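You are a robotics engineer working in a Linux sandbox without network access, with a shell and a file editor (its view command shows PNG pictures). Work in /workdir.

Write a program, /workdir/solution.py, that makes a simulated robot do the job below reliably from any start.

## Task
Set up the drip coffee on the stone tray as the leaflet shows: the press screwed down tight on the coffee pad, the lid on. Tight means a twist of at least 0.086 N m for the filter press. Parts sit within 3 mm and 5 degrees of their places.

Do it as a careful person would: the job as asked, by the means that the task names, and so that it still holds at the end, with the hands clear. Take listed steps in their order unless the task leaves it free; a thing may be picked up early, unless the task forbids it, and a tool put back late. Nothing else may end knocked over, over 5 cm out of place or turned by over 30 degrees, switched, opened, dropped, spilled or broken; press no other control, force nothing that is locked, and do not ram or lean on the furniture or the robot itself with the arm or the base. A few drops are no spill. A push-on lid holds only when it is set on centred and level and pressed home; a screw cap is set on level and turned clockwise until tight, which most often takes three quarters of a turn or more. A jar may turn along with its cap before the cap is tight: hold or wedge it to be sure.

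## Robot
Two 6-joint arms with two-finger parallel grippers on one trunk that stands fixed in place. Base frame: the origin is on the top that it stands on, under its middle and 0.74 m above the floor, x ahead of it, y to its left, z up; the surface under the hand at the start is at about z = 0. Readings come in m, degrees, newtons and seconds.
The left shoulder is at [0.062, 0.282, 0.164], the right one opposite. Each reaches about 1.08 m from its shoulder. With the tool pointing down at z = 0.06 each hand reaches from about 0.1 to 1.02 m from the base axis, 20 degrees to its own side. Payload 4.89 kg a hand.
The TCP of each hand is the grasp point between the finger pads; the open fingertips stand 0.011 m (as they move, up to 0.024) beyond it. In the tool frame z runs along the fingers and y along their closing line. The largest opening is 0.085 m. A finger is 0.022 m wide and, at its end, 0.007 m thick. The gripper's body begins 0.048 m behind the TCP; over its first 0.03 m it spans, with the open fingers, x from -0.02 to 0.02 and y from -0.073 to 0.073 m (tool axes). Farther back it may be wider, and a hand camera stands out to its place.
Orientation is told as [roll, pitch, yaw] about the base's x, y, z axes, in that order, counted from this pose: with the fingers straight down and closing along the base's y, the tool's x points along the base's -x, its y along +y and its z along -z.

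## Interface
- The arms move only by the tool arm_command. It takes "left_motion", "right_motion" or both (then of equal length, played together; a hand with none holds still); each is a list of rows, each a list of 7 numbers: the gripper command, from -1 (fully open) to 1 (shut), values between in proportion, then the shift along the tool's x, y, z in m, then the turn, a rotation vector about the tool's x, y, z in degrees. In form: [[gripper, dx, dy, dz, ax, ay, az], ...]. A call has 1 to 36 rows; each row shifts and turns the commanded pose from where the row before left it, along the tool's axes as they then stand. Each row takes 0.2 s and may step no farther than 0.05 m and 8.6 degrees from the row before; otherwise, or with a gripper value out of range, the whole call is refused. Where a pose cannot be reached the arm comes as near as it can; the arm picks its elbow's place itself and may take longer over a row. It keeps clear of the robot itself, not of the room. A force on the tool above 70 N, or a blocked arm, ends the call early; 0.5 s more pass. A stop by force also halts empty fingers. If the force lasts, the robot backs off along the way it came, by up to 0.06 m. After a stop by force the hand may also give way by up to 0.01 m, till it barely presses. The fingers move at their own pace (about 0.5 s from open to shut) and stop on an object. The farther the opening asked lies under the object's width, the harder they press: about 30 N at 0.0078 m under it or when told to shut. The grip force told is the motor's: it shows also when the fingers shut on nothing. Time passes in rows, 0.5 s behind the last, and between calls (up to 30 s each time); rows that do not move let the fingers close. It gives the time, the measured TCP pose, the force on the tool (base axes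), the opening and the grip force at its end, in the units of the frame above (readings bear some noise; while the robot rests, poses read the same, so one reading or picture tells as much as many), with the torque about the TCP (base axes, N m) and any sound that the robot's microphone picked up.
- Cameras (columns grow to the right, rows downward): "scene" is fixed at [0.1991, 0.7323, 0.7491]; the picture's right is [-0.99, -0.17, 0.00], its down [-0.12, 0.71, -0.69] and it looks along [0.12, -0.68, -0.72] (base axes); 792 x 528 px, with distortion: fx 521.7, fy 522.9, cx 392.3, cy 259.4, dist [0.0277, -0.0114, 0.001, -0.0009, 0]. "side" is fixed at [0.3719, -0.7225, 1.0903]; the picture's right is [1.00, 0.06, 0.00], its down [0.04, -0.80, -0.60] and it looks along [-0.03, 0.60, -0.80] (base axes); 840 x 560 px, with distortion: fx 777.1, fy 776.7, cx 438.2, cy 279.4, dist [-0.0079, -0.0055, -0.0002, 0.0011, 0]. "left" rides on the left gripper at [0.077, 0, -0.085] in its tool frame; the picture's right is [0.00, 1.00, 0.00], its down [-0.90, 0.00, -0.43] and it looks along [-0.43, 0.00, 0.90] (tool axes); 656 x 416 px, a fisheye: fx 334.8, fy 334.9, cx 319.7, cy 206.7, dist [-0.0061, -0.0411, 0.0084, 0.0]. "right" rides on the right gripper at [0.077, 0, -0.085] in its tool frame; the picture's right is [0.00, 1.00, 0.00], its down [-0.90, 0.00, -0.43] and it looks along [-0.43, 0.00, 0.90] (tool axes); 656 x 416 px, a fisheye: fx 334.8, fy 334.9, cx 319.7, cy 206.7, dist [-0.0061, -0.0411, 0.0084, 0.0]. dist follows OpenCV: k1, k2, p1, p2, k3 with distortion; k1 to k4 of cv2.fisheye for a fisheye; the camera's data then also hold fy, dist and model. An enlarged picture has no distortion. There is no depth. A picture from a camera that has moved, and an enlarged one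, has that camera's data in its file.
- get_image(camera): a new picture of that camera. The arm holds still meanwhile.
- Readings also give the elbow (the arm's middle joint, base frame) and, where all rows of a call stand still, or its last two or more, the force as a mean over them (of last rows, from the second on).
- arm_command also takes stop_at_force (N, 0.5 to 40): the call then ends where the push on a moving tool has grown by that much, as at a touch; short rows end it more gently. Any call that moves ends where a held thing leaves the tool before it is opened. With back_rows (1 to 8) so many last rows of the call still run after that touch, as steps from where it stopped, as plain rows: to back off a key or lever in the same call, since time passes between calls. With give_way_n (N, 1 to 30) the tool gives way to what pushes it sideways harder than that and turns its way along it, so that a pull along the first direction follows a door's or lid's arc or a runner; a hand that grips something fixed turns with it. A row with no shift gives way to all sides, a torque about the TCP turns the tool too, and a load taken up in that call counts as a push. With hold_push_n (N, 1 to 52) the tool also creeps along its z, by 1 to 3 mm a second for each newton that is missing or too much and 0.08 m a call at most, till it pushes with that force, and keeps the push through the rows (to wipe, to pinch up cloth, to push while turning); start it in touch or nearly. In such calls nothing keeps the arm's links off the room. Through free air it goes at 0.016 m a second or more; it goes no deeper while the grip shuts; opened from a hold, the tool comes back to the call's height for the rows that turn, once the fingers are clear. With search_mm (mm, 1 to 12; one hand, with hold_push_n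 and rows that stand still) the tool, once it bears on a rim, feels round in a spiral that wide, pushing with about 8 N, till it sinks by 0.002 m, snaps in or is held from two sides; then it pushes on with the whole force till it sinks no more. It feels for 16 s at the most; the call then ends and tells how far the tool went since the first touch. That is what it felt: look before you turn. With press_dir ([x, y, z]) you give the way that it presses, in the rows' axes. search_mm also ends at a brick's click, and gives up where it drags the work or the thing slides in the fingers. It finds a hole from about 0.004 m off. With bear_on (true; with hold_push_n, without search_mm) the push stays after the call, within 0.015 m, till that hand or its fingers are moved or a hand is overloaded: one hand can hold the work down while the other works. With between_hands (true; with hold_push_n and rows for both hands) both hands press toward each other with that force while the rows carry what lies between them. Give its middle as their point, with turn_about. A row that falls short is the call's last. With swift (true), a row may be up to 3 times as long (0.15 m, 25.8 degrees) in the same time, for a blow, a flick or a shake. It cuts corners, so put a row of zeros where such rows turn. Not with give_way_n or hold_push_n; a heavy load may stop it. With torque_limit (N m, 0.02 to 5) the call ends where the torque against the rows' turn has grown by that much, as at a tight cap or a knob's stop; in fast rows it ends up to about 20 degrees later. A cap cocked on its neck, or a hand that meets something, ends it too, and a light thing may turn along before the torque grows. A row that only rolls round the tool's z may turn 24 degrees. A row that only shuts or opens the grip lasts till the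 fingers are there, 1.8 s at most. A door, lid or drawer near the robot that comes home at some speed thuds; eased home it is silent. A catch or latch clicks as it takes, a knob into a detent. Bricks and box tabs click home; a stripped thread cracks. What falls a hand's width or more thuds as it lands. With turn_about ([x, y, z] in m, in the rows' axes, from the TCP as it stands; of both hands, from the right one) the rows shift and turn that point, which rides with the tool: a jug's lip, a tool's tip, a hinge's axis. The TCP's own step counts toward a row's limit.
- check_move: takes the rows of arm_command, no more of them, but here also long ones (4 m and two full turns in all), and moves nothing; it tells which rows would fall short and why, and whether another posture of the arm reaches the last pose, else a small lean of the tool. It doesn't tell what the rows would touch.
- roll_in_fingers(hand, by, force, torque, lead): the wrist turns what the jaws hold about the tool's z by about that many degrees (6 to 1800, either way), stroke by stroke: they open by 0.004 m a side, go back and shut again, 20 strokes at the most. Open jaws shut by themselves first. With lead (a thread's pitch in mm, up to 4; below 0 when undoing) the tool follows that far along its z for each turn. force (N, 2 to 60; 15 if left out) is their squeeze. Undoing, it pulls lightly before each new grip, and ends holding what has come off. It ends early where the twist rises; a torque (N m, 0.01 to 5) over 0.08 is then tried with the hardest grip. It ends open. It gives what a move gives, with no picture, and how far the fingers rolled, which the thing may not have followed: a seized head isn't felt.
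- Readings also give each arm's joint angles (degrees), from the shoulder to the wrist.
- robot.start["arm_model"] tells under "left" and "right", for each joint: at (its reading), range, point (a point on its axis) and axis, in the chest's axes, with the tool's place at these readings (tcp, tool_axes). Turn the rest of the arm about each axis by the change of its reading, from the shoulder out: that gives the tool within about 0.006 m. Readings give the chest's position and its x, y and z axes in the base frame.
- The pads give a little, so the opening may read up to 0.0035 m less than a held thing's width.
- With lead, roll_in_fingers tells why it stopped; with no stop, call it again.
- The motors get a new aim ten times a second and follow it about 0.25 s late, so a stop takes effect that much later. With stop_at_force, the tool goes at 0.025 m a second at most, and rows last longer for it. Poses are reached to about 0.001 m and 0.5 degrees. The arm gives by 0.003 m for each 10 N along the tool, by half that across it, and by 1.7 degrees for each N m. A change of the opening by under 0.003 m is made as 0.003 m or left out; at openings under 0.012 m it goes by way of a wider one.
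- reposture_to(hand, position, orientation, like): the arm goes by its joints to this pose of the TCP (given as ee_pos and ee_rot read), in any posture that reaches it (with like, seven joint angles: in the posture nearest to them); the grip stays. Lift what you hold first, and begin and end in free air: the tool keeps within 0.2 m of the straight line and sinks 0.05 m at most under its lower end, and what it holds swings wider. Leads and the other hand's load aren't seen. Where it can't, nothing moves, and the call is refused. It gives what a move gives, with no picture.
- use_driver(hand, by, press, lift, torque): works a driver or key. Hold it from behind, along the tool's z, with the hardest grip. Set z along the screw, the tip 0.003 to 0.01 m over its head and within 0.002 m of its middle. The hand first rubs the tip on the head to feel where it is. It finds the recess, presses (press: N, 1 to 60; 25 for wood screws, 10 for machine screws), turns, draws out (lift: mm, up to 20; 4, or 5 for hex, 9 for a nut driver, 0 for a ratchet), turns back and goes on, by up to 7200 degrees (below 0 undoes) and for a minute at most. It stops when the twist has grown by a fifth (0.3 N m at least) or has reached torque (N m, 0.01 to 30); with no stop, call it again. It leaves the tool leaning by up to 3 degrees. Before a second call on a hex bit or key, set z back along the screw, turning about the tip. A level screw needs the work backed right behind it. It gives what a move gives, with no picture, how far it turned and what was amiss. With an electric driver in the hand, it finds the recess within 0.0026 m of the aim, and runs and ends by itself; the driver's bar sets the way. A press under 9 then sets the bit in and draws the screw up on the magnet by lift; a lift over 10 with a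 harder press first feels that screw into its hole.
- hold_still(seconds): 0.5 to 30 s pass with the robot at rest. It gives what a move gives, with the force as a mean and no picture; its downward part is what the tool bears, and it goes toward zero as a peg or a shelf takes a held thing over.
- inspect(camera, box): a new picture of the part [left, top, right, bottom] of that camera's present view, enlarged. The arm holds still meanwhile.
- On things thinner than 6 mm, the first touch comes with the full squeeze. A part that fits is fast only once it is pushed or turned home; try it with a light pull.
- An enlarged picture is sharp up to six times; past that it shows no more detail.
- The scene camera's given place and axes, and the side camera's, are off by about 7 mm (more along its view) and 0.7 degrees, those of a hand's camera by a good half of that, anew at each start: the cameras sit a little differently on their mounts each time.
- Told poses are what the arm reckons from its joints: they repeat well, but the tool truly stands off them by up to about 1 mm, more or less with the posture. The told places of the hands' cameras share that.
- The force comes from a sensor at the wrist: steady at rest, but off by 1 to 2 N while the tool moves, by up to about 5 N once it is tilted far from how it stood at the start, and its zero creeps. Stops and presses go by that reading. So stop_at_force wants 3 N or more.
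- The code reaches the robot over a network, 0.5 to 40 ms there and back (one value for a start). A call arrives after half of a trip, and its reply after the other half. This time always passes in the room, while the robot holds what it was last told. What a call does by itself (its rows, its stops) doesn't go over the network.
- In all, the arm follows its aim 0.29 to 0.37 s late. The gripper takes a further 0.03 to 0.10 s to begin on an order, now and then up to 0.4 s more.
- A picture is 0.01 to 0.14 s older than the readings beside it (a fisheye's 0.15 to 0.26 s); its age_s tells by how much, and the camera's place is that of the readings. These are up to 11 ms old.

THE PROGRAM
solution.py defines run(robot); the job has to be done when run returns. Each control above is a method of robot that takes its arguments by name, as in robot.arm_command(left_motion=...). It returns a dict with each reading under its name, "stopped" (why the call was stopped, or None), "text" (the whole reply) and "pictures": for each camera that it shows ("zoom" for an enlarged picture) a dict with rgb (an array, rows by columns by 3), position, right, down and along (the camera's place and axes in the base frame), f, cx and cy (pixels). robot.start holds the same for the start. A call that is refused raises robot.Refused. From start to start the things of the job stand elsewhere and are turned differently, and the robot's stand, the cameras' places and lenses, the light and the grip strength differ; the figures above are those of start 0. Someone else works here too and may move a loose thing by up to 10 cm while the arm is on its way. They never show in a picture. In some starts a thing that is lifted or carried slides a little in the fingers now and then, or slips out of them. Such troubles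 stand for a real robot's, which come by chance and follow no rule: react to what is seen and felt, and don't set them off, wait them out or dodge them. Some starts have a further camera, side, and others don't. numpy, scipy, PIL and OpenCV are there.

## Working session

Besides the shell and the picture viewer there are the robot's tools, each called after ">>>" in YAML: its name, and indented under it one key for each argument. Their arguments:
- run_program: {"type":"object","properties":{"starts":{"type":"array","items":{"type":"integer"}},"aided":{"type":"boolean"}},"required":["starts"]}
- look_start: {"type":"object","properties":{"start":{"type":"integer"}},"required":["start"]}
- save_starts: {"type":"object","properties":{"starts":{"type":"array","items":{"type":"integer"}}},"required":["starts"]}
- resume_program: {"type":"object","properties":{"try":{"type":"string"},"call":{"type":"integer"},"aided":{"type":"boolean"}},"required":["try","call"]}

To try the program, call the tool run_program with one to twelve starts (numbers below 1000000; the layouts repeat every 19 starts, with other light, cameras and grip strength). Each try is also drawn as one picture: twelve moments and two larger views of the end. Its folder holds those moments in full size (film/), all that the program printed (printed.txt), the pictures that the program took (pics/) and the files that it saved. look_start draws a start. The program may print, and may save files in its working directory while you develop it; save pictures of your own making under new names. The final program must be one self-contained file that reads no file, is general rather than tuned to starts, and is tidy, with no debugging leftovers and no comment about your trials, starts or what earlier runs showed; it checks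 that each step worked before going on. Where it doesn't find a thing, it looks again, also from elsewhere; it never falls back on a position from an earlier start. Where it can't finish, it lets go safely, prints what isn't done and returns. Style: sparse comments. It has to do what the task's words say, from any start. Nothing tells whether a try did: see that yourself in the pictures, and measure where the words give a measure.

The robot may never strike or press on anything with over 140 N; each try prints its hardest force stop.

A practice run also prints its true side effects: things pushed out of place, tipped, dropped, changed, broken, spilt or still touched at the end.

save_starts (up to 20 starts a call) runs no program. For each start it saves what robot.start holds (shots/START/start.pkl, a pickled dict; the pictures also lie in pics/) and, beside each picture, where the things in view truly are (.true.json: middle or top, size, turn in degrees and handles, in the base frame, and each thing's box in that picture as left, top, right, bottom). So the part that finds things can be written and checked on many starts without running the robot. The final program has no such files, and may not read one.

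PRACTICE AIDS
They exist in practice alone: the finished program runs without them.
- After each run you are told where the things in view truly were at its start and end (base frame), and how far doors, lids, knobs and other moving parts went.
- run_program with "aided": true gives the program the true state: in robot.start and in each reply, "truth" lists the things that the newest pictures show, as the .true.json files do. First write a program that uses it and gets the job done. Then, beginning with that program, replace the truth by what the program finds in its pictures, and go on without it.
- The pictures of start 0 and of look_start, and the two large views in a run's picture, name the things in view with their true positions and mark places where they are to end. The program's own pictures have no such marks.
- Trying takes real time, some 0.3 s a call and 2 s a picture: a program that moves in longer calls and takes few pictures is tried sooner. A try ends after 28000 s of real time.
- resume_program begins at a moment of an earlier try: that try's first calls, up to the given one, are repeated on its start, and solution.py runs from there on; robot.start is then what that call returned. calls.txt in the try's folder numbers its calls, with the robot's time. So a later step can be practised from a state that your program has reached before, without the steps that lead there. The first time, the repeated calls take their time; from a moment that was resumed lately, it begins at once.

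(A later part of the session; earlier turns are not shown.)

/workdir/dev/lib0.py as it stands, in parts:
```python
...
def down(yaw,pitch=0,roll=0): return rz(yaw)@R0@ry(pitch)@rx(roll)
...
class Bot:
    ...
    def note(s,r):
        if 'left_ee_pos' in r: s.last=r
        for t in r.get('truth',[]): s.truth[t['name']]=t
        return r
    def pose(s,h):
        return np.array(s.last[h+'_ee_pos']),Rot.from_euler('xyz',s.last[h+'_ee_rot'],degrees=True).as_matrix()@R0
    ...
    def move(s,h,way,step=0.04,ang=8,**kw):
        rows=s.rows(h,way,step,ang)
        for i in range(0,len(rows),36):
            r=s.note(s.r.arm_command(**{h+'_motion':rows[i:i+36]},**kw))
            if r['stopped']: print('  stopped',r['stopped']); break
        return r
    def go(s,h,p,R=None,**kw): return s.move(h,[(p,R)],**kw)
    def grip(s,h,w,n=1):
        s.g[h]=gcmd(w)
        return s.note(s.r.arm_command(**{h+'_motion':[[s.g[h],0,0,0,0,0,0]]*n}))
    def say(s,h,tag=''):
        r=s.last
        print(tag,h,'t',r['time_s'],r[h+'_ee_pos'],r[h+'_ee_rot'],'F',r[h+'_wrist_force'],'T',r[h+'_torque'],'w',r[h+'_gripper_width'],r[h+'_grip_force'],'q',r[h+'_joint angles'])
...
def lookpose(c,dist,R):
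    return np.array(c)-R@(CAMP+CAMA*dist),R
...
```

>>> run_program:
  starts: [18]
  aided: true

```text
start 18: the program ran to its end; ended at 38 s after 37 calls; force stops 0; side effects: none; picture: runs/003_start18/film.png
truly, at the start (base frame, m): stone tray middle [0.341, 0.186, 0.01], turned -90.0 degrees; warming bowl middle [0.176, 0.251, 0.025], turned 146.0 degrees; coffee glass middle [0.401, -0.097, 0.043], turned -17.0 degrees; filter plate middle [0.372, 0.502, 0.009], turned 72.0 degrees; filter chamber middle [0.15, 0.084, 0.029], turned -32.0 degrees; coffee pad middle [0.462, 0.21, 0.007], turned 162.0 degrees; filter lid middle [0.29, -0.128, 0.019], turned -115.0 degrees; filter press middle [0.3, -0.028, 0.023], turned 35.0 degrees; leaflet middle [0.639, 0.223, 0.133], turned -93.0 degrees
truly, at the end (base frame, m): stone tray middle [0.341, 0.186, 0.01], turned -90.0 degrees; warming bowl middle [0.176, 0.251, 0.025], turned 146.0 degrees; coffee glass middle [0.401, -0.097, 0.043], turned -17.0 degrees; filter plate middle [0.372, 0.502, 0.009], turned 72.0 degrees; filter chamber middle [0.15, 0.084, 0.029], turned -32.0 degrees; coffee pad middle [0.462, 0.21, 0.007], turned 162.0 degrees; filter lid middle [0.29, -0.128, 0.019], turned -115.0 degrees; filter press middle [0.3, -0.028, 0.023], turned 35.0 degrees; leaflet middle [0.639, 0.223, 0.133], turned -93.0 degrees
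027]), 'down': array([ 0.6399,  0.7685, -0.0044]), 'along': array([-7.0e-04, -5.1e-03, -1.0e+00]), 'f': 871.4, 'cx': 326.9, 'cy': 327.1, 'age_s': 0.204} (656, 656, 3)
coffee glass right t 31.5 [0.3816, -0.1205, 0.1832] [0.1, -0.2, 50.1] F [-0.1, 0.5, 0.1] T [-0.05, 0.0, -0.01] w 0.0852 0.0 q [25.1, -5.2, 0.0, 119.7, 114.6, 89.8, -25.0]
2.60 times; it has an f, cx and cy of its own {'position': array([ 0.3315, -0.1797,  0.267 ]), 'right': array([-0.7676,  0.641 ,  0.0019]), 'down': array([0.5785, 0.6915, 0.4325]), 'along': array([ 0.2759,  0.3332, -0.9016]), 'f': 871.4, 'cx': 326.9, 'cy': 327.1, 'age_s': 0.209} (656, 656, 3)
filter press right t 33.2 [0.3211, -0.0028, 0.1328] [-0.2, 25.7, 49.8] F [-0.2, -0.2, -0.6] T [0.01, -0.02, 0.01] w 0.0852 0.0 q [43.6, 19.0, 0.0, 97.0, 90.4, 92.8, -5.6]
2.60 times; it has an f, cx and cy of its own {'position': array([ 0.2992, -0.0278,  0.2422]), 'right': array([-0.7646,  0.6445, -0.0027]), 'down': array([ 0.6445,  0.7646, -0.0041]), 'along': array([-6.0e-04, -4.8e-03, -1.0e+00]), 'f': 871.4, 'cx': 326.9, 'cy': 327.1, 'age_s': 0.18} (656, 656, 3)
filter press right t 34.7 [0.281, -0.0518, 0.1639] [0.2, -0.2, 50.1] F [-0.8, 0.7, -0.6] T [-0.1, -0.1, -0.01] w 0.0852 0.1 q [40.7, -5.5, 0.0, 123.1, 117.8, 89.8, -9.3]
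2.60 times; it has an f, cx and cy of its own {'position': array([ 0.2308, -0.1114,  0.2474]), 'right': array([-0.7672,  0.6415,  0.0026]), 'down': array([0.5789, 0.6905, 0.4339]), 'along': array([ 0.2765,  0.3344, -0.901 ]), 'f': 871.4, 'cx': 326.9, 'cy': 327.1, 'age_s': 0.208} (656, 656, 3)
filter lid right t 36.2 [0.311, -0.1025, 0.1295] [0.3, 25.4, 50.0] F [-0.4, 0.4, -1.2] T [-0.11, -0.02, 0.05] w 0.0852 0.0 q [35.9, 8.1, 0.0, 111.7, 94.9, 95.7, -12.8]
2.60 times; it has an f, cx and cy of its own {'position': array([ 0.2897, -0.1286,  0.2387]), 'right': array([-0.7655,  0.6435,  0.0043]), 'down': array([6.435e-01, 7.655e-01, 2.000e-04]), 'along': array([-0.0032,  0.003 , -1.    ]), 'f': 871.4, 'cx': 326.9, 'cy': 327.1, 'age_s': 0.179} (656, 656, 3)
filter lid right t 37.9 [0.2704, -0.1513, 0.16] [-0.1, 0.0, 49.8] F [-0.3, -0.4, -0.4] T [0.08, -0.05, 0.01] w 0.0852 0.1 q [28.9, -19.6, 0.0, 134.1, 114.5, 90.1, -20.9]
2.60 times; it has an f, cx and cy of its own {'position': array([ 0.2202, -0.2102,  0.2441]), 'right': array([-0.7643,  0.6448, -0.0019]), 'down': array([0.5814, 0.6905, 0.4303]), 'along': array([ 0.2788,  0.3278, -0.9027]), 'f': 871.4, 'cx': 326.9, 'cy': 327.1, 'age_s': 0.21} (656, 656, 3)
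```

```bash
cd /workdir; head -c 5000 runs/003_start18/printed.txt; cat > mont.py <<'E'
import sys,cv2,numpy as np,glob
# usage: mont.py out cols width files...
out,cols,w=sys.argv[1],int(sys.argv[2]),int(sys.argv[3]); fs=sys.argv[4:]
ims=[]
for f in fs:
    im=cv2.imread(f); im=cv2.resize(im,(w,int(im.shape[0]*w/im.shape[1])),interpolation=cv2.INTER_AREA)
    cv2.putText(im,f.split('/')[-1][:-4],(4,16),0,0.5,(0,0,255),1); ims.append(im)
H=max(i.shape[0] for i in ims); ims=[np.pad(i,((0,H-i.shape[0]),(0,0),(0,0))) for i in ims]
while len(ims)%cols: ims.append(ims[0]*0)
cv2.imwrite(out,np.vstack([np.hstack(ims[i:i+cols]) for i in range(0,len(ims),cols)]))
E
ls runs/003_start18/pics | grep png | tr '\n' ' '; python3 mont.py v/a.png 4 400 runs/003_start18/pics/*zoom.png
```

```text
time_s: 2.5
left_ee_pos: [0.5313, 0.3113, 0.3239]
left_ee_rot: [-0.1, 0.0, 0.1]
left_wrist_force: [0.4, -0.3, 0.1]
left_torque: [0.05, 0.06, 0.01]
left_gripper_width: 0.0852
left_grip_force: 0.0
left_joint angles: [-3.1, -3.6, 0.0, 96.8, 93.2, 89.9, -3.1]
left_elbow: [0.0339, 0.4119, 0.5881]
right_ee_pos: [0.4497, -0.4497, 0.3495]
right_ee_rot: [0.3, -0.1, -0.1]
right_wrist_force: [-0.1, 0.3, -0.7]
right_torque: [-0.04, 0.0, -0.01]
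right_gripper_width: 0.0852
right_grip_force: 0.1
right_joint angles: [-24.6, -17.0, 0.0, 103.9, 86.8, 89.7, -24.6]
right_elbow: [-0.0499, -0.3619, 0.5701]
right joints allow a turn about the tool's z of: [200.0, -150.0]
chest position: [0.0002, -0.0001, 0.1641]
chest axes: [[1.0, -0.0001, 0.0], [0.0001, 1.0, 0.0], [0.0, 0.0, 1.0]]
dict_keys(['stopped', 'text', 'time_s', 'left_ee_pos', 'left_ee_rot', 'left_wrist_force', 'left_torque', 'left_gripper_width', 'left_grip_force', 'left_joint angles', 'left_elbow', 'right_ee_pos', 'right_ee_rot', 'right_wrist_force', 'right_torque', 'right_gripper_width', 'right_grip_force', 'right_joint angles', 'right_elbow', "right joints allow a turn about the tool's z of", 'chest position', 'chest axes', 'truth', 'pictures']) dict_keys([])
 left t 4.4 [0.3295, 0.2004, 0.3497] [0.1, -0.1, 0.1] F [-0.4, 0.6, 0.1] T [-0.07, -0.04, 0.01] w 0.0852 0.1 q [16.6, -23.5, 0.0, 107.9, 84.5, 90.1, 16.6]
taken
dict_keys(['stopped', 'text', 'taken', 'truth', 'pictures']) dict_keys(['left'])
{'stopped': None, 'text': "left hand would fall short: row 2 (row 2: the arm would meet the robot's body; short by 0.201 m and 0.0 degrees; no clear posture reaches the last pose from here)", 'left hand would fall short': "row 2 (row 2: the arm would meet the robot's body; short by 0.201 m and 0.0 degrees; no clear posture reaches the last pose from here)", 'truth': [{'name': 'stone tray', 'centre': [0.341, 0.186, 0.01], 'size': [0.19, 0.136, 0.02], 'yaw': -90.0, 'tilt': 0, 'foot_top_z': [0.0, 0.02]}, {'name': 'warming bowl', 'centre': [0.176, 0.251, 0.025], 'size': [0.104, 0.101, 0.05], 'yaw': 146.0, 'tilt': 0, 'foot_top_z': [0.0, 0.05]}, {'name': 'coffee glass', 'centre': [0.401, -0.097, 0.043], 'size': [0.063, 0.063, 0.085], 'yaw': -17.0, 'tilt': 0, 'foot_top_z':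 [0.0, 0.085]}, {'name': 'filter plate', 'centre': [0.372, 0.502, 0.009], 'size': [0.086, 0.086, 0.018], 'yaw': 72.0, 'tilt': 0, 'foot_top_z': [0.0, 0.018]}, {'name': 'filter chamber', 'centre': [0.15, 0.084, 0.029], 'size': [0.08, 0.06, 0.058], 'yaw': -32.0, 'tilt': 0, 'foot_top_z': [0.0, 0.058]}, {'name': 'coffee pad', 'centre': [0.462, 0.21, 0.007], 'size': [0.051, 0.048, 0.014], 'yaw': 162.0, 'tilt': 0, 'foot_top_z': [0.0, 0.014]}, {'name': 'filter lid', 'centre': [0.29, -0.128, 0.019], 'size': [0.062, 0.062, 0.037], 'yaw': -115.0, 'tilt': 0, 'foot_top_z': [0.0, 0.037]}, {'name': 'filter press', 'centre': [0.3, -0.028, 0.023], 'size': [0.052, 0.049, 0.045], 'yaw': 35.0, 'tilt': 0, 'foot_top_z': [0.0, 0.045]}, {'name': 'leaflet', 'centre': [0.639, 0.223, 0.133], 'size': [0.42, 0.193, 0.265], 'yaw': -93.0, 'tilt': 0, 'foot_top_z': [0.0, 0.265]}], 'pictures': {}}
stone tray left t 6.5 [0.3617, 0.1608, 0.1201] [-0.2, 25.7, -50.4] F [-1.1, 0.2, 0.9] T [-0.02, -0.17, -0.04] w 0.0852 0.0 q [27.1, 7.9, 0.0, 113.8, 97.8, 99.6, -21.1]
2.10 times; it has an f, cx and cy of its own {'position': array([0.3408, 0.1864, 0.2298]), 'right': array([ 0.7686,  0.6398, -0.004 ]), 'down': array([ 0.6398, -0.7686, -0.0037]), 'along': array([-5.5e-03,  2.0e-04, -1.0e+00]), 'f': 704.2, 'cx': 327.0, 'cy': 327.2, 'age_s': 0.232} (656, 656, 3)
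stone tray left t 8.1 [0.3213, 0.2092, 0.1501] [0.2, -0.4, -49.8] F [-0.2, 0.3, -0.1] T [-0.02, -0.02, -0.01] w 0.0852 0.1 q [15.3, -20.2, 0.0, 136.1, 116.4, 89.9, -34.5]
2.10 times; it has an f, cx and cy of its own {'position': array([0.2708, 0.2687, 0.2342]), 'right': array([0.764 , 0.6452, 0.0026]), 'down': array([ 0.5795, -0.688 ,  0.4369]), 'along': array([ 0.2837, -0.3322, -0.8995]), 'f': 704.2, 'cx': 327.0, 'cy': 327.2, 'age_s': 0.226} (656, 656, 3)
warming bowl left t 9.7 [0.1973, 0.2264, 0.1365] [0.1, 25.6, -49.8] F [-1.0, 0.4, 0.4] T [-0.02, -0.12, -0.03] w 0.0852 0.0 q [30.2, -17.5, 0.0, 133.8, 92.0, 98.4, -17.8]
2.10 times; it has an f, cx and cy of its own {'position': array([0.1759, 0.2517, 0.2457]), 'right': array([7.644e-01, 6.447e-01, 2.000e-04]), 'down': array([ 0.6447, -0.7644, -0.0019]), 'along': array([-0.0011,  0.0016, -1.    ]), 'f': 704.2, 'cx': 327.0, 'cy': 327.2, 'age_s': 0.231} (656, 656, 3)
warming bowl left t 11.2 [0.1603, 0.2694, 0.1621] [-0.3, 2.3, -50.0] F [-0.1, 0.1, 0.4] T [-0.01, 0.0, -0.01] w 0.0852 0.0 q [10.9, -57.0, 0.0, 145.2, 86.3, 91.2, -39.1]
2.10 times; it has an f, cx and cy of its own {'position': array([0.1129, 0.3264, 0.2496]), 'right': array([ 0.7657,  0.6433, -0.0057]), 'down': array([ 0.5928, -0.7021,  0.3944]), 'along': array([ 0.2498, -0.3053, -0.9189]), 'f': 704.2, 'cx': 327.0, 'cy': 327.2, 'age_s': 0.236} (656, 656, 3)
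coffee pad left t 13.7 [000_left.png 000_right.png 000_scene.png 000_side.png 003_left.png 007_zoom.png 009_zoom.png 011_zoom.png 013_zoom.png 016_zoom.png 018_zoom.png 020_zoom.png 023_zoom.png 025_zoom.png 027_zoom.png 031_zoom.png 033_zoom.png 036_zoom.png 038_zoom.png 040_zoom.png 042_zoom.png 
```

View /workdir/v/a.png

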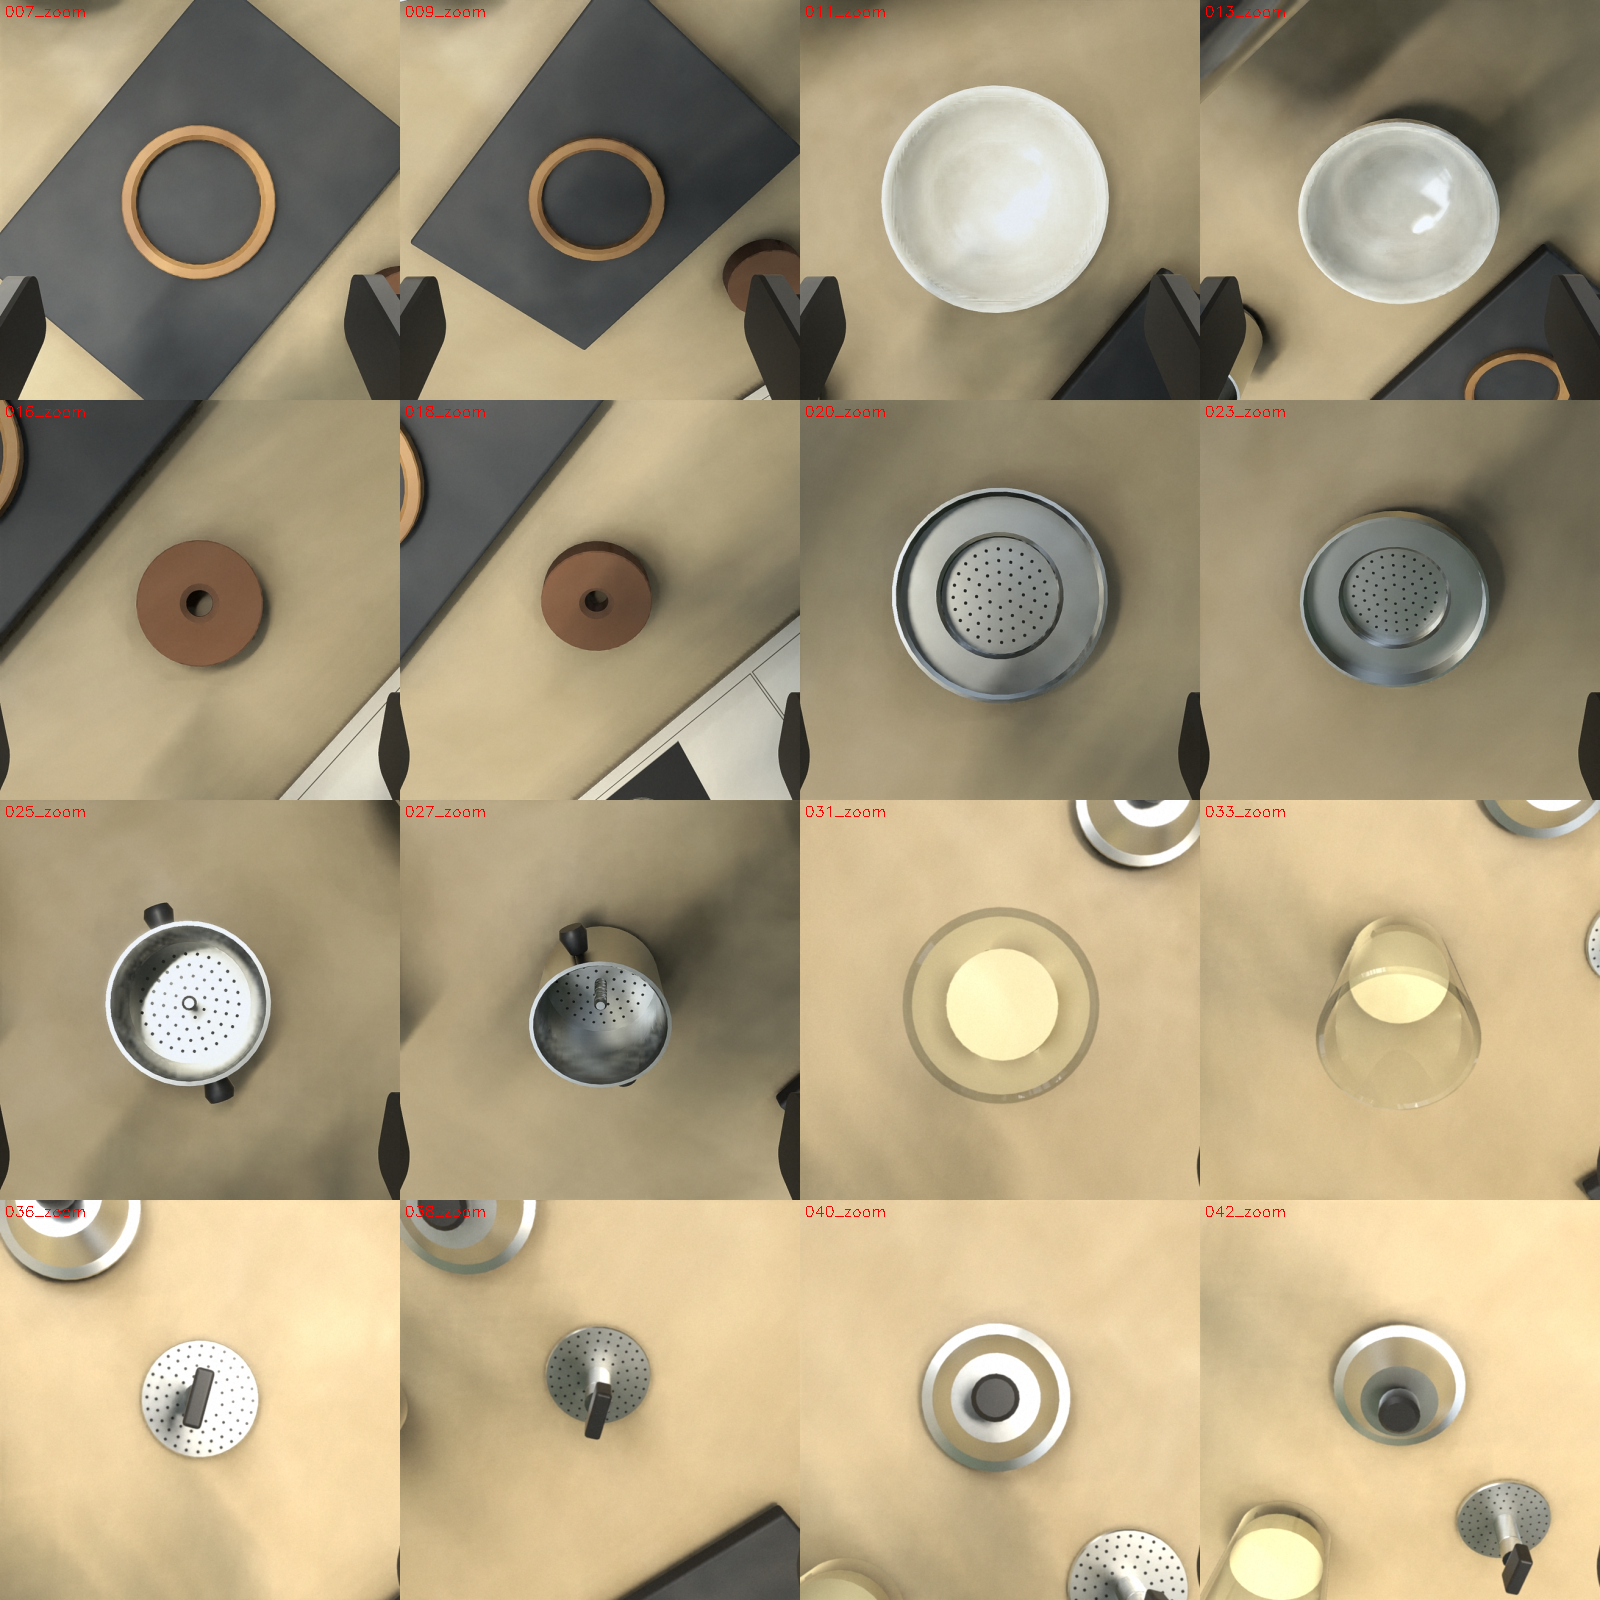

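```bash
cd /workdir; cat dev/lib0.py > solution.py; cat >> solution.py <<'E'
def ext(w): return 0.024-0.013*(w/0.085)**2
def run(robot):
    b=Bot(robot)
    T={k:np.array(v['centre']) for k,v in b.truth.items()}
    Y={k:v['yaw'] for k,v in b.truth.items()}
    b.go('right',[0.40,-0.45,0.35],down(0))
    b.go('left',[0.35,0.35,0.33],down(0))
    for w in (0.085,0.07,0.055,0.04,0.02,0.0):
        b.grip('left',w)
        b.go('left',[0.35,0.35,0.04],down(0))
        r=b.go('left',[0.35,0.35,0.0],down(0),step=0.002,stop_at_force=4); b.say('left','touch')
        if w==0.085: print(r['text'])
    b.go('left',[0.35,0.35,0.2],down(0))
    def show(h,n,zc):
        o='left' if h=='right' else 'right'; sg=1 if h=='left' else -1
        p0,R=b.pose(h)
        P=np.array([0.3,0.0,0.25])
        b.move(h,[([p0[0],p0[1],0.25],R),(P,down(-90*sg))]); b.say(h,'held '+n)
        r=b.note(robot.hold_still(seconds=1)); b.say(h,'weight')
        r=b.note(robot.get_image(camera=h)); t=b.truth[n]; print(t)
        robot.inspect(camera=h,box=[170,115,470,415])
        c=np.array(t['centre'])
        for el,d in((0,0.22),(-15,0.22)):
            p,Q=lookpose(c,d,down(90*sg,-64.5+el))
            b.move(o,[([0.3,-0.3*sg,0.3],Q),(p,Q)]); b.say(o)
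            r=robot.inspect(camera=o,box=[320-95,207-95,320+95,207+95] if 'bowl' in n else [320-70,207-70,320+70,207+70])
        b.move(o,[([0.3,-0.35*sg,0.3],Q),([0.35,-0.4*sg,0.35],down(0))])
        b.move(h,[([p0[0],p0[1],0.25],R),(p0+[0,0,0.01],R)])
        b.go(h,p0+[0,0,-0.005],R,step=0.002,stop_at_force=4); b.say(h,'down')
    def pick(h,n,xy,tip,yaw,w0,w1,wc):
        b.grip(h,w0)
        z=tip+ext(w1)
        b.move(h,[([*xy,0.2],down(yaw)),([*xy,z+0.03],None)])
        b.go(h,[*xy,z],down(yaw),step=0.01,stop_at_force=5)
        b.grip(h,wc); b.say(h,'grip '+n)
        show(h,n,0)
        b.grip(h,w0)
        p,R=b.pose(h); b.go(h,[p[0],p[1],0.2])
        b.note(robot.get_image(camera=h)); print(b.truth[n])
    pick('left','warming bowl',T['warming bowl'][:2]+[0.049,0],0.034,-90,0.025,0.005,0)
    pick('left','filter plate',T['filter plate'][:2]+[0,-0.042],0.0105,0,0.02,0.003,0)
    pick('left','coffee pad',T['coffee pad'][:2],0.004,0,0.07,0.05,0.047)
    pick('left','filter chamber',T['filter chamber'][:2],0.036,Y['filter chamber'],0.085,0.06,0.055)
    b.go('left',[0.35,0.4,0.35],down(0))
    pick('right','coffee glass',T['coffee glass'][:2],0.06,60,0.085,0.062,0.057)
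    pick('right','filter press',T['filter press'][:2],0.032,Y['filter press'],0.03,0.007,0)
    pick('right','filter lid',T['filter lid'][:2],0.027,60,0.04,0.018,0)
E
```

```text
(no output)
```

>>> run_program:
  starts: [18]
  aided: true

```text
start 18: the program ran to its end; ended at 263 s after 148 calls; force stops 0; side effects: none; picture: runs/004_start18/film.png
truly, at the start (base frame, m): stone tray middle [0.341, 0.186, 0.01], turned -90.0 degrees; warming bowl middle [0.176, 0.251, 0.025], turned 146.0 degrees; coffee glass middle [0.401, -0.097, 0.043], turned -17.0 degrees; filter plate middle [0.372, 0.502, 0.009], turned 72.0 degrees; filter chamber middle [0.15, 0.084, 0.029], turned -32.0 degrees; coffee pad middle [0.462, 0.21, 0.007], turned 162.0 degrees; filter lid middle [0.29, -0.128, 0.019], turned -115.0 degrees; filter press middle [0.3, -0.028, 0.023], turned 35.0 degrees; leaflet middle [0.639, 0.223, 0.133], turned -93.0 degrees
truly, at the end (base frame, m): stone tray middle [0.341, 0.186, 0.01], turned -90.0 degrees; warming bowl middle [0.181, 0.25, 0.025], turned 144.0 degrees; coffee glass middle [0.401, -0.097, 0.043], turned -17.0 degrees; filter plate middle [0.374, 0.503, 0.009], turned 70.0 degrees; filter chamber middle [0.15, 0.084, 0.029], turned -32.0 degrees; coffee pad middle [0.462, 0.211, 0.007], turned 162.0 degrees; filter lid middle [0.289, -0.127, 0.019], turned -115.0 degrees; filter press middle [0.3, -0.028, 0.023], turned 35.0 degrees; leaflet middle [0.639, 0.223, 0.133], turned -93.0 degrees
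 F [-0.4, -0.1, -0.8] T [0.03, -0.06, 0.01] w 0.0068 33.5 q [44.4, -2.2, 0.0, 106.6, 104.7, 90.3, -45.4]
{'name': 'filter press', 'centre': [0.299, -0.001, 0.216], 'size': [0.052, 0.049, 0.045], 'yaw': 90.0, 'tilt': 1, 'foot_top_z': [0.193, 0.239]}
 left t 216.9 [0.2984, 0.1095, 0.2487] [-0.9, -64.4, -89.5] F [1.4, 1.0, -0.6] T [-0.22, 0.08, -0.14] w 0.0852 0.1 q [-10.3, -35.4, 0.0, 143.3, 86.5, 27.7, -113.5]
 left t 219.8 [0.3, 0.1141, 0.22] [1.0, -79.5, -90.9] F [1.0, 1.8, -0.9] T [-0.25, 0.02, -0.08] w 0.0852 0.0 q [-16.8, -25.3, 0.0, 146.0, 63.6, 19.5, -148.8]
  stopped stopped in row 8 (right hand): the force on the tool changed by as much as was asked; the commanded pose now lies on the row's line, as far along as the tool got
down right t 230.1 [0.3002, -0.0286, 0.0564] [0.0, 0.2, 35.0] F [-0.4, 0.1, 0.6] T [0.04, -0.08, 0.02] w 0.0068 33.3 q [41.5, 9.5, 0.0, 127.0, 136.4, 90.0, 6.5]
{'name': 'filter press', 'centre': [0.3, -0.028, 0.023], 'size': [0.052, 0.049, 0.045], 'yaw': 35.0, 'tilt': 0, 'foot_top_z': [0.0, 0.045]}
grip filter lid right t 239.0 [0.2896, -0.1273, 0.0499] [0.1, 0.0, 59.9] F [0.2, -0.2, 0.0] T [0.06, 0.03, 0.03] w 0.0175 33.6 q [30.7, -1.2, 0.0, 140.4, 139.1, 89.9, -29.1]
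held filter lid right t 241.7 [0.2993, -0.0001, 0.25] [-0.4, -0.1, 90.0] F [0.2, -0.3, 0.1] T [0.05, 0.03, 0.02] w 0.0175 34.2 q [44.3, -2.2, 0.0, 106.6, 104.7, 90.2, -45.7]
weight right t 243.2 [0.2993, -0.0006, 0.2501] [-0.4, -0.2, 90.0] F [0.4, -0.6, 0.0] T [0.1, 0.06, 0.01] w 0.0175 33.5 q [44.2, -2.3, 0.0, 106.7, 104.7, 90.1, -45.7]
{'name': 'filter lid', 'centre': [0.3, -0.001, 0.219], 'size': [0.062, 0.062, 0.037], 'yaw': -85.0, 'tilt': 0, 'foot_top_z': [0.2, 0.238]}
 left t 247.8 [0.2994, 0.1086, 0.252] [-0.4, -64.3, -90.1] F [1.1, 1.0, -0.4] T [-0.18, 0.05, -0.11] w 0.0852 0.1 q [-10.1, -35.3, 0.0, 142.8, 86.6, 27.6, -113.2]
 left t 250.7 [0.3008, 0.1138, 0.2219] [0.7, -79.9, -90.4] F [0.8, 1.1, -1.1] T [-0.28, 0.02, -0.07] w 0.0852 0.1 q [-16.7, -25.1, 0.0, 145.8, 62.9, 19.2, -149.3]
  stopped stopped in row 8 (right hand): the force on the tool changed by as much as was asked; the commanded pose now lies on the row's line, as far along as the tool got
down right t 260.4 [0.289, -0.1275, 0.0501] [0.2, 0.2, 60.0] F [0.0, 0.3, 0.7] T [-0.02, -0.04, 0.02] w 0.0175 33.8 q [30.7, -1.2, 0.0, 140.3, 138.9, 89.9, -29.2]
{'name': 'filter lid', 'centre': [0.289, -0.127, 0.019], 'size': [0.062, 0.062, 0.037], 'yaw': -115.0, 'tilt': 0, 'foot_top_z': [0.0, 0.037]}
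```

```bash
cd /workdir; grep -E "^(touch|grip|weight|down|\{)" runs/004_start18/printed.txt | sed 's/ q \[.*//' ; ls runs/004_start18/pics | grep png | tr '\n' ' '; fs=($(ls runs/004_start18/pics/*zoom.png)); python3 mont.py v/a.png 4 400 ${fs[0]} ${fs[3]} ${fs[6]} ${fs[9]} ${fs[12]} ${fs[15]} ${fs[18]};  python3 mont.py v/b.png 4 400 ${fs[1]} ${fs[4]} ${fs[7]} ${fs[10]} ${fs[2]} ${fs[5]} ${fs[8]} ${fs[11]} ${fs[13]} ${fs[16]} ${fs[19]} ${fs[19]} ${fs[14]} ${fs[17]} ${fs[20]}
```

```text
touch left t 11.7 [0.3501, 0.3509, 0.0108] [0.0, 0.0, 0.1] F [0.0, 0.3, 0.6] T [-0.06, -0.02, 0.03] w 0.0852 0.2
touch left t 16.8 [0.3508, 0.3502, 0.0162] [0.0, 0.1, 0.0] F [0.2, 0.5, 0.5] T [-0.05, 0.02, 0.01] w 0.0699 0.5
touch left t 22.1 [0.3495, 0.35, 0.02] [0.0, 0.1, 0.0] F [-0.1, -0.1, 1.1] T [0.0, 0.01, 0.04] w 0.0549 0.0
touch left t 26.7 [0.3501, 0.3503, 0.0223] [0.0, 0.1, 0.0] F [0.0, 0.3, 0.9] T [-0.04, -0.02, 0.0] w 0.0396 0.0
touch left t 31.1 [0.3499, 0.3496, 0.0243] [0.3, -0.2, 0.0] F [0.2, 0.1, 1.2] T [0.01, 0.01, 0.01] w 0.0196 0.1
touch left t 35.8 [0.3503, 0.3503, 0.0239] [-0.1, 0.2, 0.0] F [0.3, 0.6, 0.9] T [-0.05, 0.0, 0.02] w 0.0 27.5
grip warming bowl left t 45.4 [0.2244, 0.2509, 0.0588] [-0.8, 0.2, -89.6] F [-1.1, -0.7, 3.9] T [-0.16, 0.42, 0.13] w 0.0048 31.6
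weight left t 50.0 [0.297, 0.0007, 0.2507] [0.6, 0.0, -90.3] F [-0.1, 0.2, -1.7] T [-0.03, -0.06, 0.01] w 0.0036 30.2
{'name': 'warming bowl', 'centre': [0.251, 0.001, 0.211], 'size': [0.104, 0.101, 0.05], 'yaw': 144.0, 'tilt': 8, 'foot_top_z': [0.176, 0.246]}
down left t 63.7 [0.225, 0.2505, 0.0663] [-0.5, 0.2, -89.4] F [0.0, 0.0, -1.8] T [-0.02, -0.05, 0.02] w 0.0036 30.6
{'name': 'warming bowl', 'centre': [0.181, 0.25, 0.025], 'size': [0.104, 0.101, 0.05], 'yaw': 144.0, 'tilt': 0, 'foot_top_z': [0.0, 0.05]}
grip filter plate left t 74.2 [0.3724, 0.4609, 0.0347] [0.2, -0.4, -0.3] F [-0.2, 0.5, 0.2] T [-0.1, -0.05, 0.01] w 0.004 29.6
weight left t 80.2 [0.302, -0.0006, 0.2512] [0.0, -0.3, -89.8] F [0.1, 0.7, -0.2] T [-0.09, 0.05, 0.01] w 0.004 30.1
{'name': 'filter plate', 'centre': [0.343, -0.001, 0.226], 'size': [0.086, 0.086, 0.018], 'yaw': -20.0, 'tilt': 0, 'foot_top_z': [0.216, 0.235]}
down left t 97.3 [0.3727, 0.4617, 0.0344] [0.4, -0.4, -0.4] F [-0.2, 0.5, 0.2] T [-0.07, -0.03, 0.01] w 0.004 29.6
{'name': 'filter plate', 'centre': [0.374, 0.503, 0.009], 'size': [0.086, 0.086, 0.018], 'yaw': 70.0, 'tilt': 0, 'foot_top_z': [0.0, 0.018]}
grip coffee pad left t 107.4 [0.4624, 0.2104, 0.024] [0.0, 0.3, 0.2] F [0.2, 0.7, 0.1] T [-0.12, 0.05, 0.02] w 0.0508 19.4
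weight left t 113.2 [0.2982, 0.001, 0.2491] [0.3, -0.2, -90.3] F [-0.1, 0.2, -0.5] T [-0.02, 0.0, 0.0] w 0.0508 19.2
{'name': 'coffee pad', 'centre': [0.298, 0.001, 0.232], 'size': [0.051, 0.048, 0.014], 'yaw': 72.0, 'tilt': 1, 'foot_top_z': [0.225, 0.239]}
down left t 131.9 [0.4624, 0.2112, 0.024] [0.1, 0.4, 0.2] F [0.4, 0.9, 0.9] T [-0.15, 0.04, 0.03] w 0.0508 19.0
{'name': 'coffee pad', 'centre': [0.462, 0.211, 0.007], 'size': [0.051, 0.048, 0.014], 'yaw': 162.0, 'tilt': 0, 'foot_top_z': [0.0, 0.014]}
grip filter chamber left t 141.8 [0.1501, 0.0841, 0.0533] [0.2, 0.2, -32.0] F [-0.2, 0.6, 0.4] T [-0.08, -0.03, 0.02] w 0.0592 19.7
weight left t 146.6 [0.3005, 0.0007, 0.2494] [0.1, -0.4, -90.2] F [-0.5, 0.2, -0.5] T [-0.04, -0.07, 0.01] w 0.0592 19.6
{'name': 'filter chamber', 'centre': [0.301, 0.001, 0.225], 'size': [0.08, 0.06, 0.058], 'yaw': -90.0, 'tilt': 0, 'foot_top_z': [0.196, 0.255]}
down left t 164.6 [0.1501, 0.084, 0.0532] [0.1, 0.4, -31.9] F [0.2, 0.0, 0.3] T [-0.01, -0.01, 0.01] w 0.0592 19.3
{'name': 'filter chamber', 'centre': [0.15, 0.084, 0.029], 'size': [0.08, 0.06, 0.058], 'yaw': -32.0, 'tilt': 0, 'foot_top_z': [0.0, 0.058]}
grip coffee glass right t 177.7 [0.4007, -0.0972, 0.078] [-0.3, 0.1, 60.3] F [-1.3, -0.5, 1.9] T [-0.01, -0.06, 0.02] w 0.0616 19.4
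weight right t 181.7 [0.3005, -0.0004, 0.2493] [0.0, -0.1, 89.9] F [-0.2, 0.0, -1.8] T [0.02, -0.04, 0.01] w 0.0616 20.0
{'name': 'coffee glass', 'centre': [0.3, 0.0, 0.214], 'size': [0.063, 0.063, 0.085], 'yaw': 13.0, 'tilt': 0, 'foot_top_z': [0.171, 0.257]}
down right t 198.8 [0.4012, -0.0974, 0.078] [-0.2, 0.0, 60.3] F [-1.0, 0.0, 0.3] T [0.0, -0.14, 0.01] w 0.0616 19.3
{'name': 'coffee glass', 'centre': [0.401, -0.097, 0.043], 'size': [0.063, 0.063, 0.085], 'yaw': -17.0, 'tilt': 0, 'foot_top_z': [0.0, 0.085]}
grip filter press right t 207.8 [0.3005, -0.0286, 0.0564] [0.1, 0.1, 34.8] F [-0.6, -0.7, 0.5] T [0.09, -0.09, 0.04] w 0.0072 33.1
weight right t 212.3 [0.2988, -0.0003, 0.2496] [-0.4, 0.0, 89.8] F [-0.4, -0.1, -0.8] T [0.03, -0.06, 0.01] w 0.0068 33.5
{'name': 'filter press', 'centre': [0.299, -0.001, 0.216], 'size': [0.052, 0.049, 0.045], 'yaw': 90.0, 'tilt': 1, 'foot_top_z': [0.193, 0.239]}
down right t 230.1 [0.3002, -0.0286, 0.0564] [0.0, 0.2, 35.0] F [-0.4, 0.1, 0.6] T [0.04, -0.08, 0.02] w 0.0068 33.3
{'name': 'filter press', 'centre': [0.3, -0.028, 0.023], 'size': [0.052, 0.049, 0.045], 'yaw': 35.0, 'tilt': 0, 'foot_top_z': [0.0, 0.045]}
grip filter lid right t 239.0 [0.2896, -0.1273, 0.0499] [0.1, 0.0, 59.9] F [0.2, -0.2, 0.0] T [0.06, 0.03, 0.03] w 0.0175 33.6
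weight right t 243.2 [0.2993, -0.0006, 0.2501] [-0.4, -0.2, 90.0] F [0.4, -0.6, 0.0] T [0.1, 0.06, 0.01] w 0.0175 33.5
{'name': 'filter lid', 'centre': [0.3, -0.001, 0.219], 'size': [0.062, 0.062, 0.037], 'yaw': -85.0, 'tilt': 0, 'foot_top_z': [0.2, 0.238]}
down right t 260.4 [0.289, -0.1275, 0.0501] [0.2, 0.2, 60.0] F [0.0, 0.3, 0.7] T [-0.02, -0.04, 0.02] w 0.0175 33.8
{'name': 'filter lid', 'centre': [0.289, -0.127, 0.019], 'size': [0.062, 0.062, 0.037], 'yaw': -115.0, 'tilt': 0, 'foot_top_z': [0.0, 0.037]}
000_left.png 000_right.png 000_scene.png 000_side.png 037_left.png 038_zoom.png 040_zoom.png 043_zoom.png 050_left.png 059_left.png 060_zoom.png 062_zoom.png 065_zoom.png 073_left.png 082_left.png 083_zoom.png 086_zoom.png 088_zoom.png 096_left.png 104_left.png 105_zoom.png 108_zoom.png 110_zoom.png 117_left.png 127_right.png 128_zoom.png 130_zoom.png 132_zoom.png 139_right.png 147_right.png 148_zoom.png 151_zoom.png 153_zoom.png 160_right.png 168_right.png 169_zoom.png 171_zoom.png 173_zoom.png 180_right.png 
```

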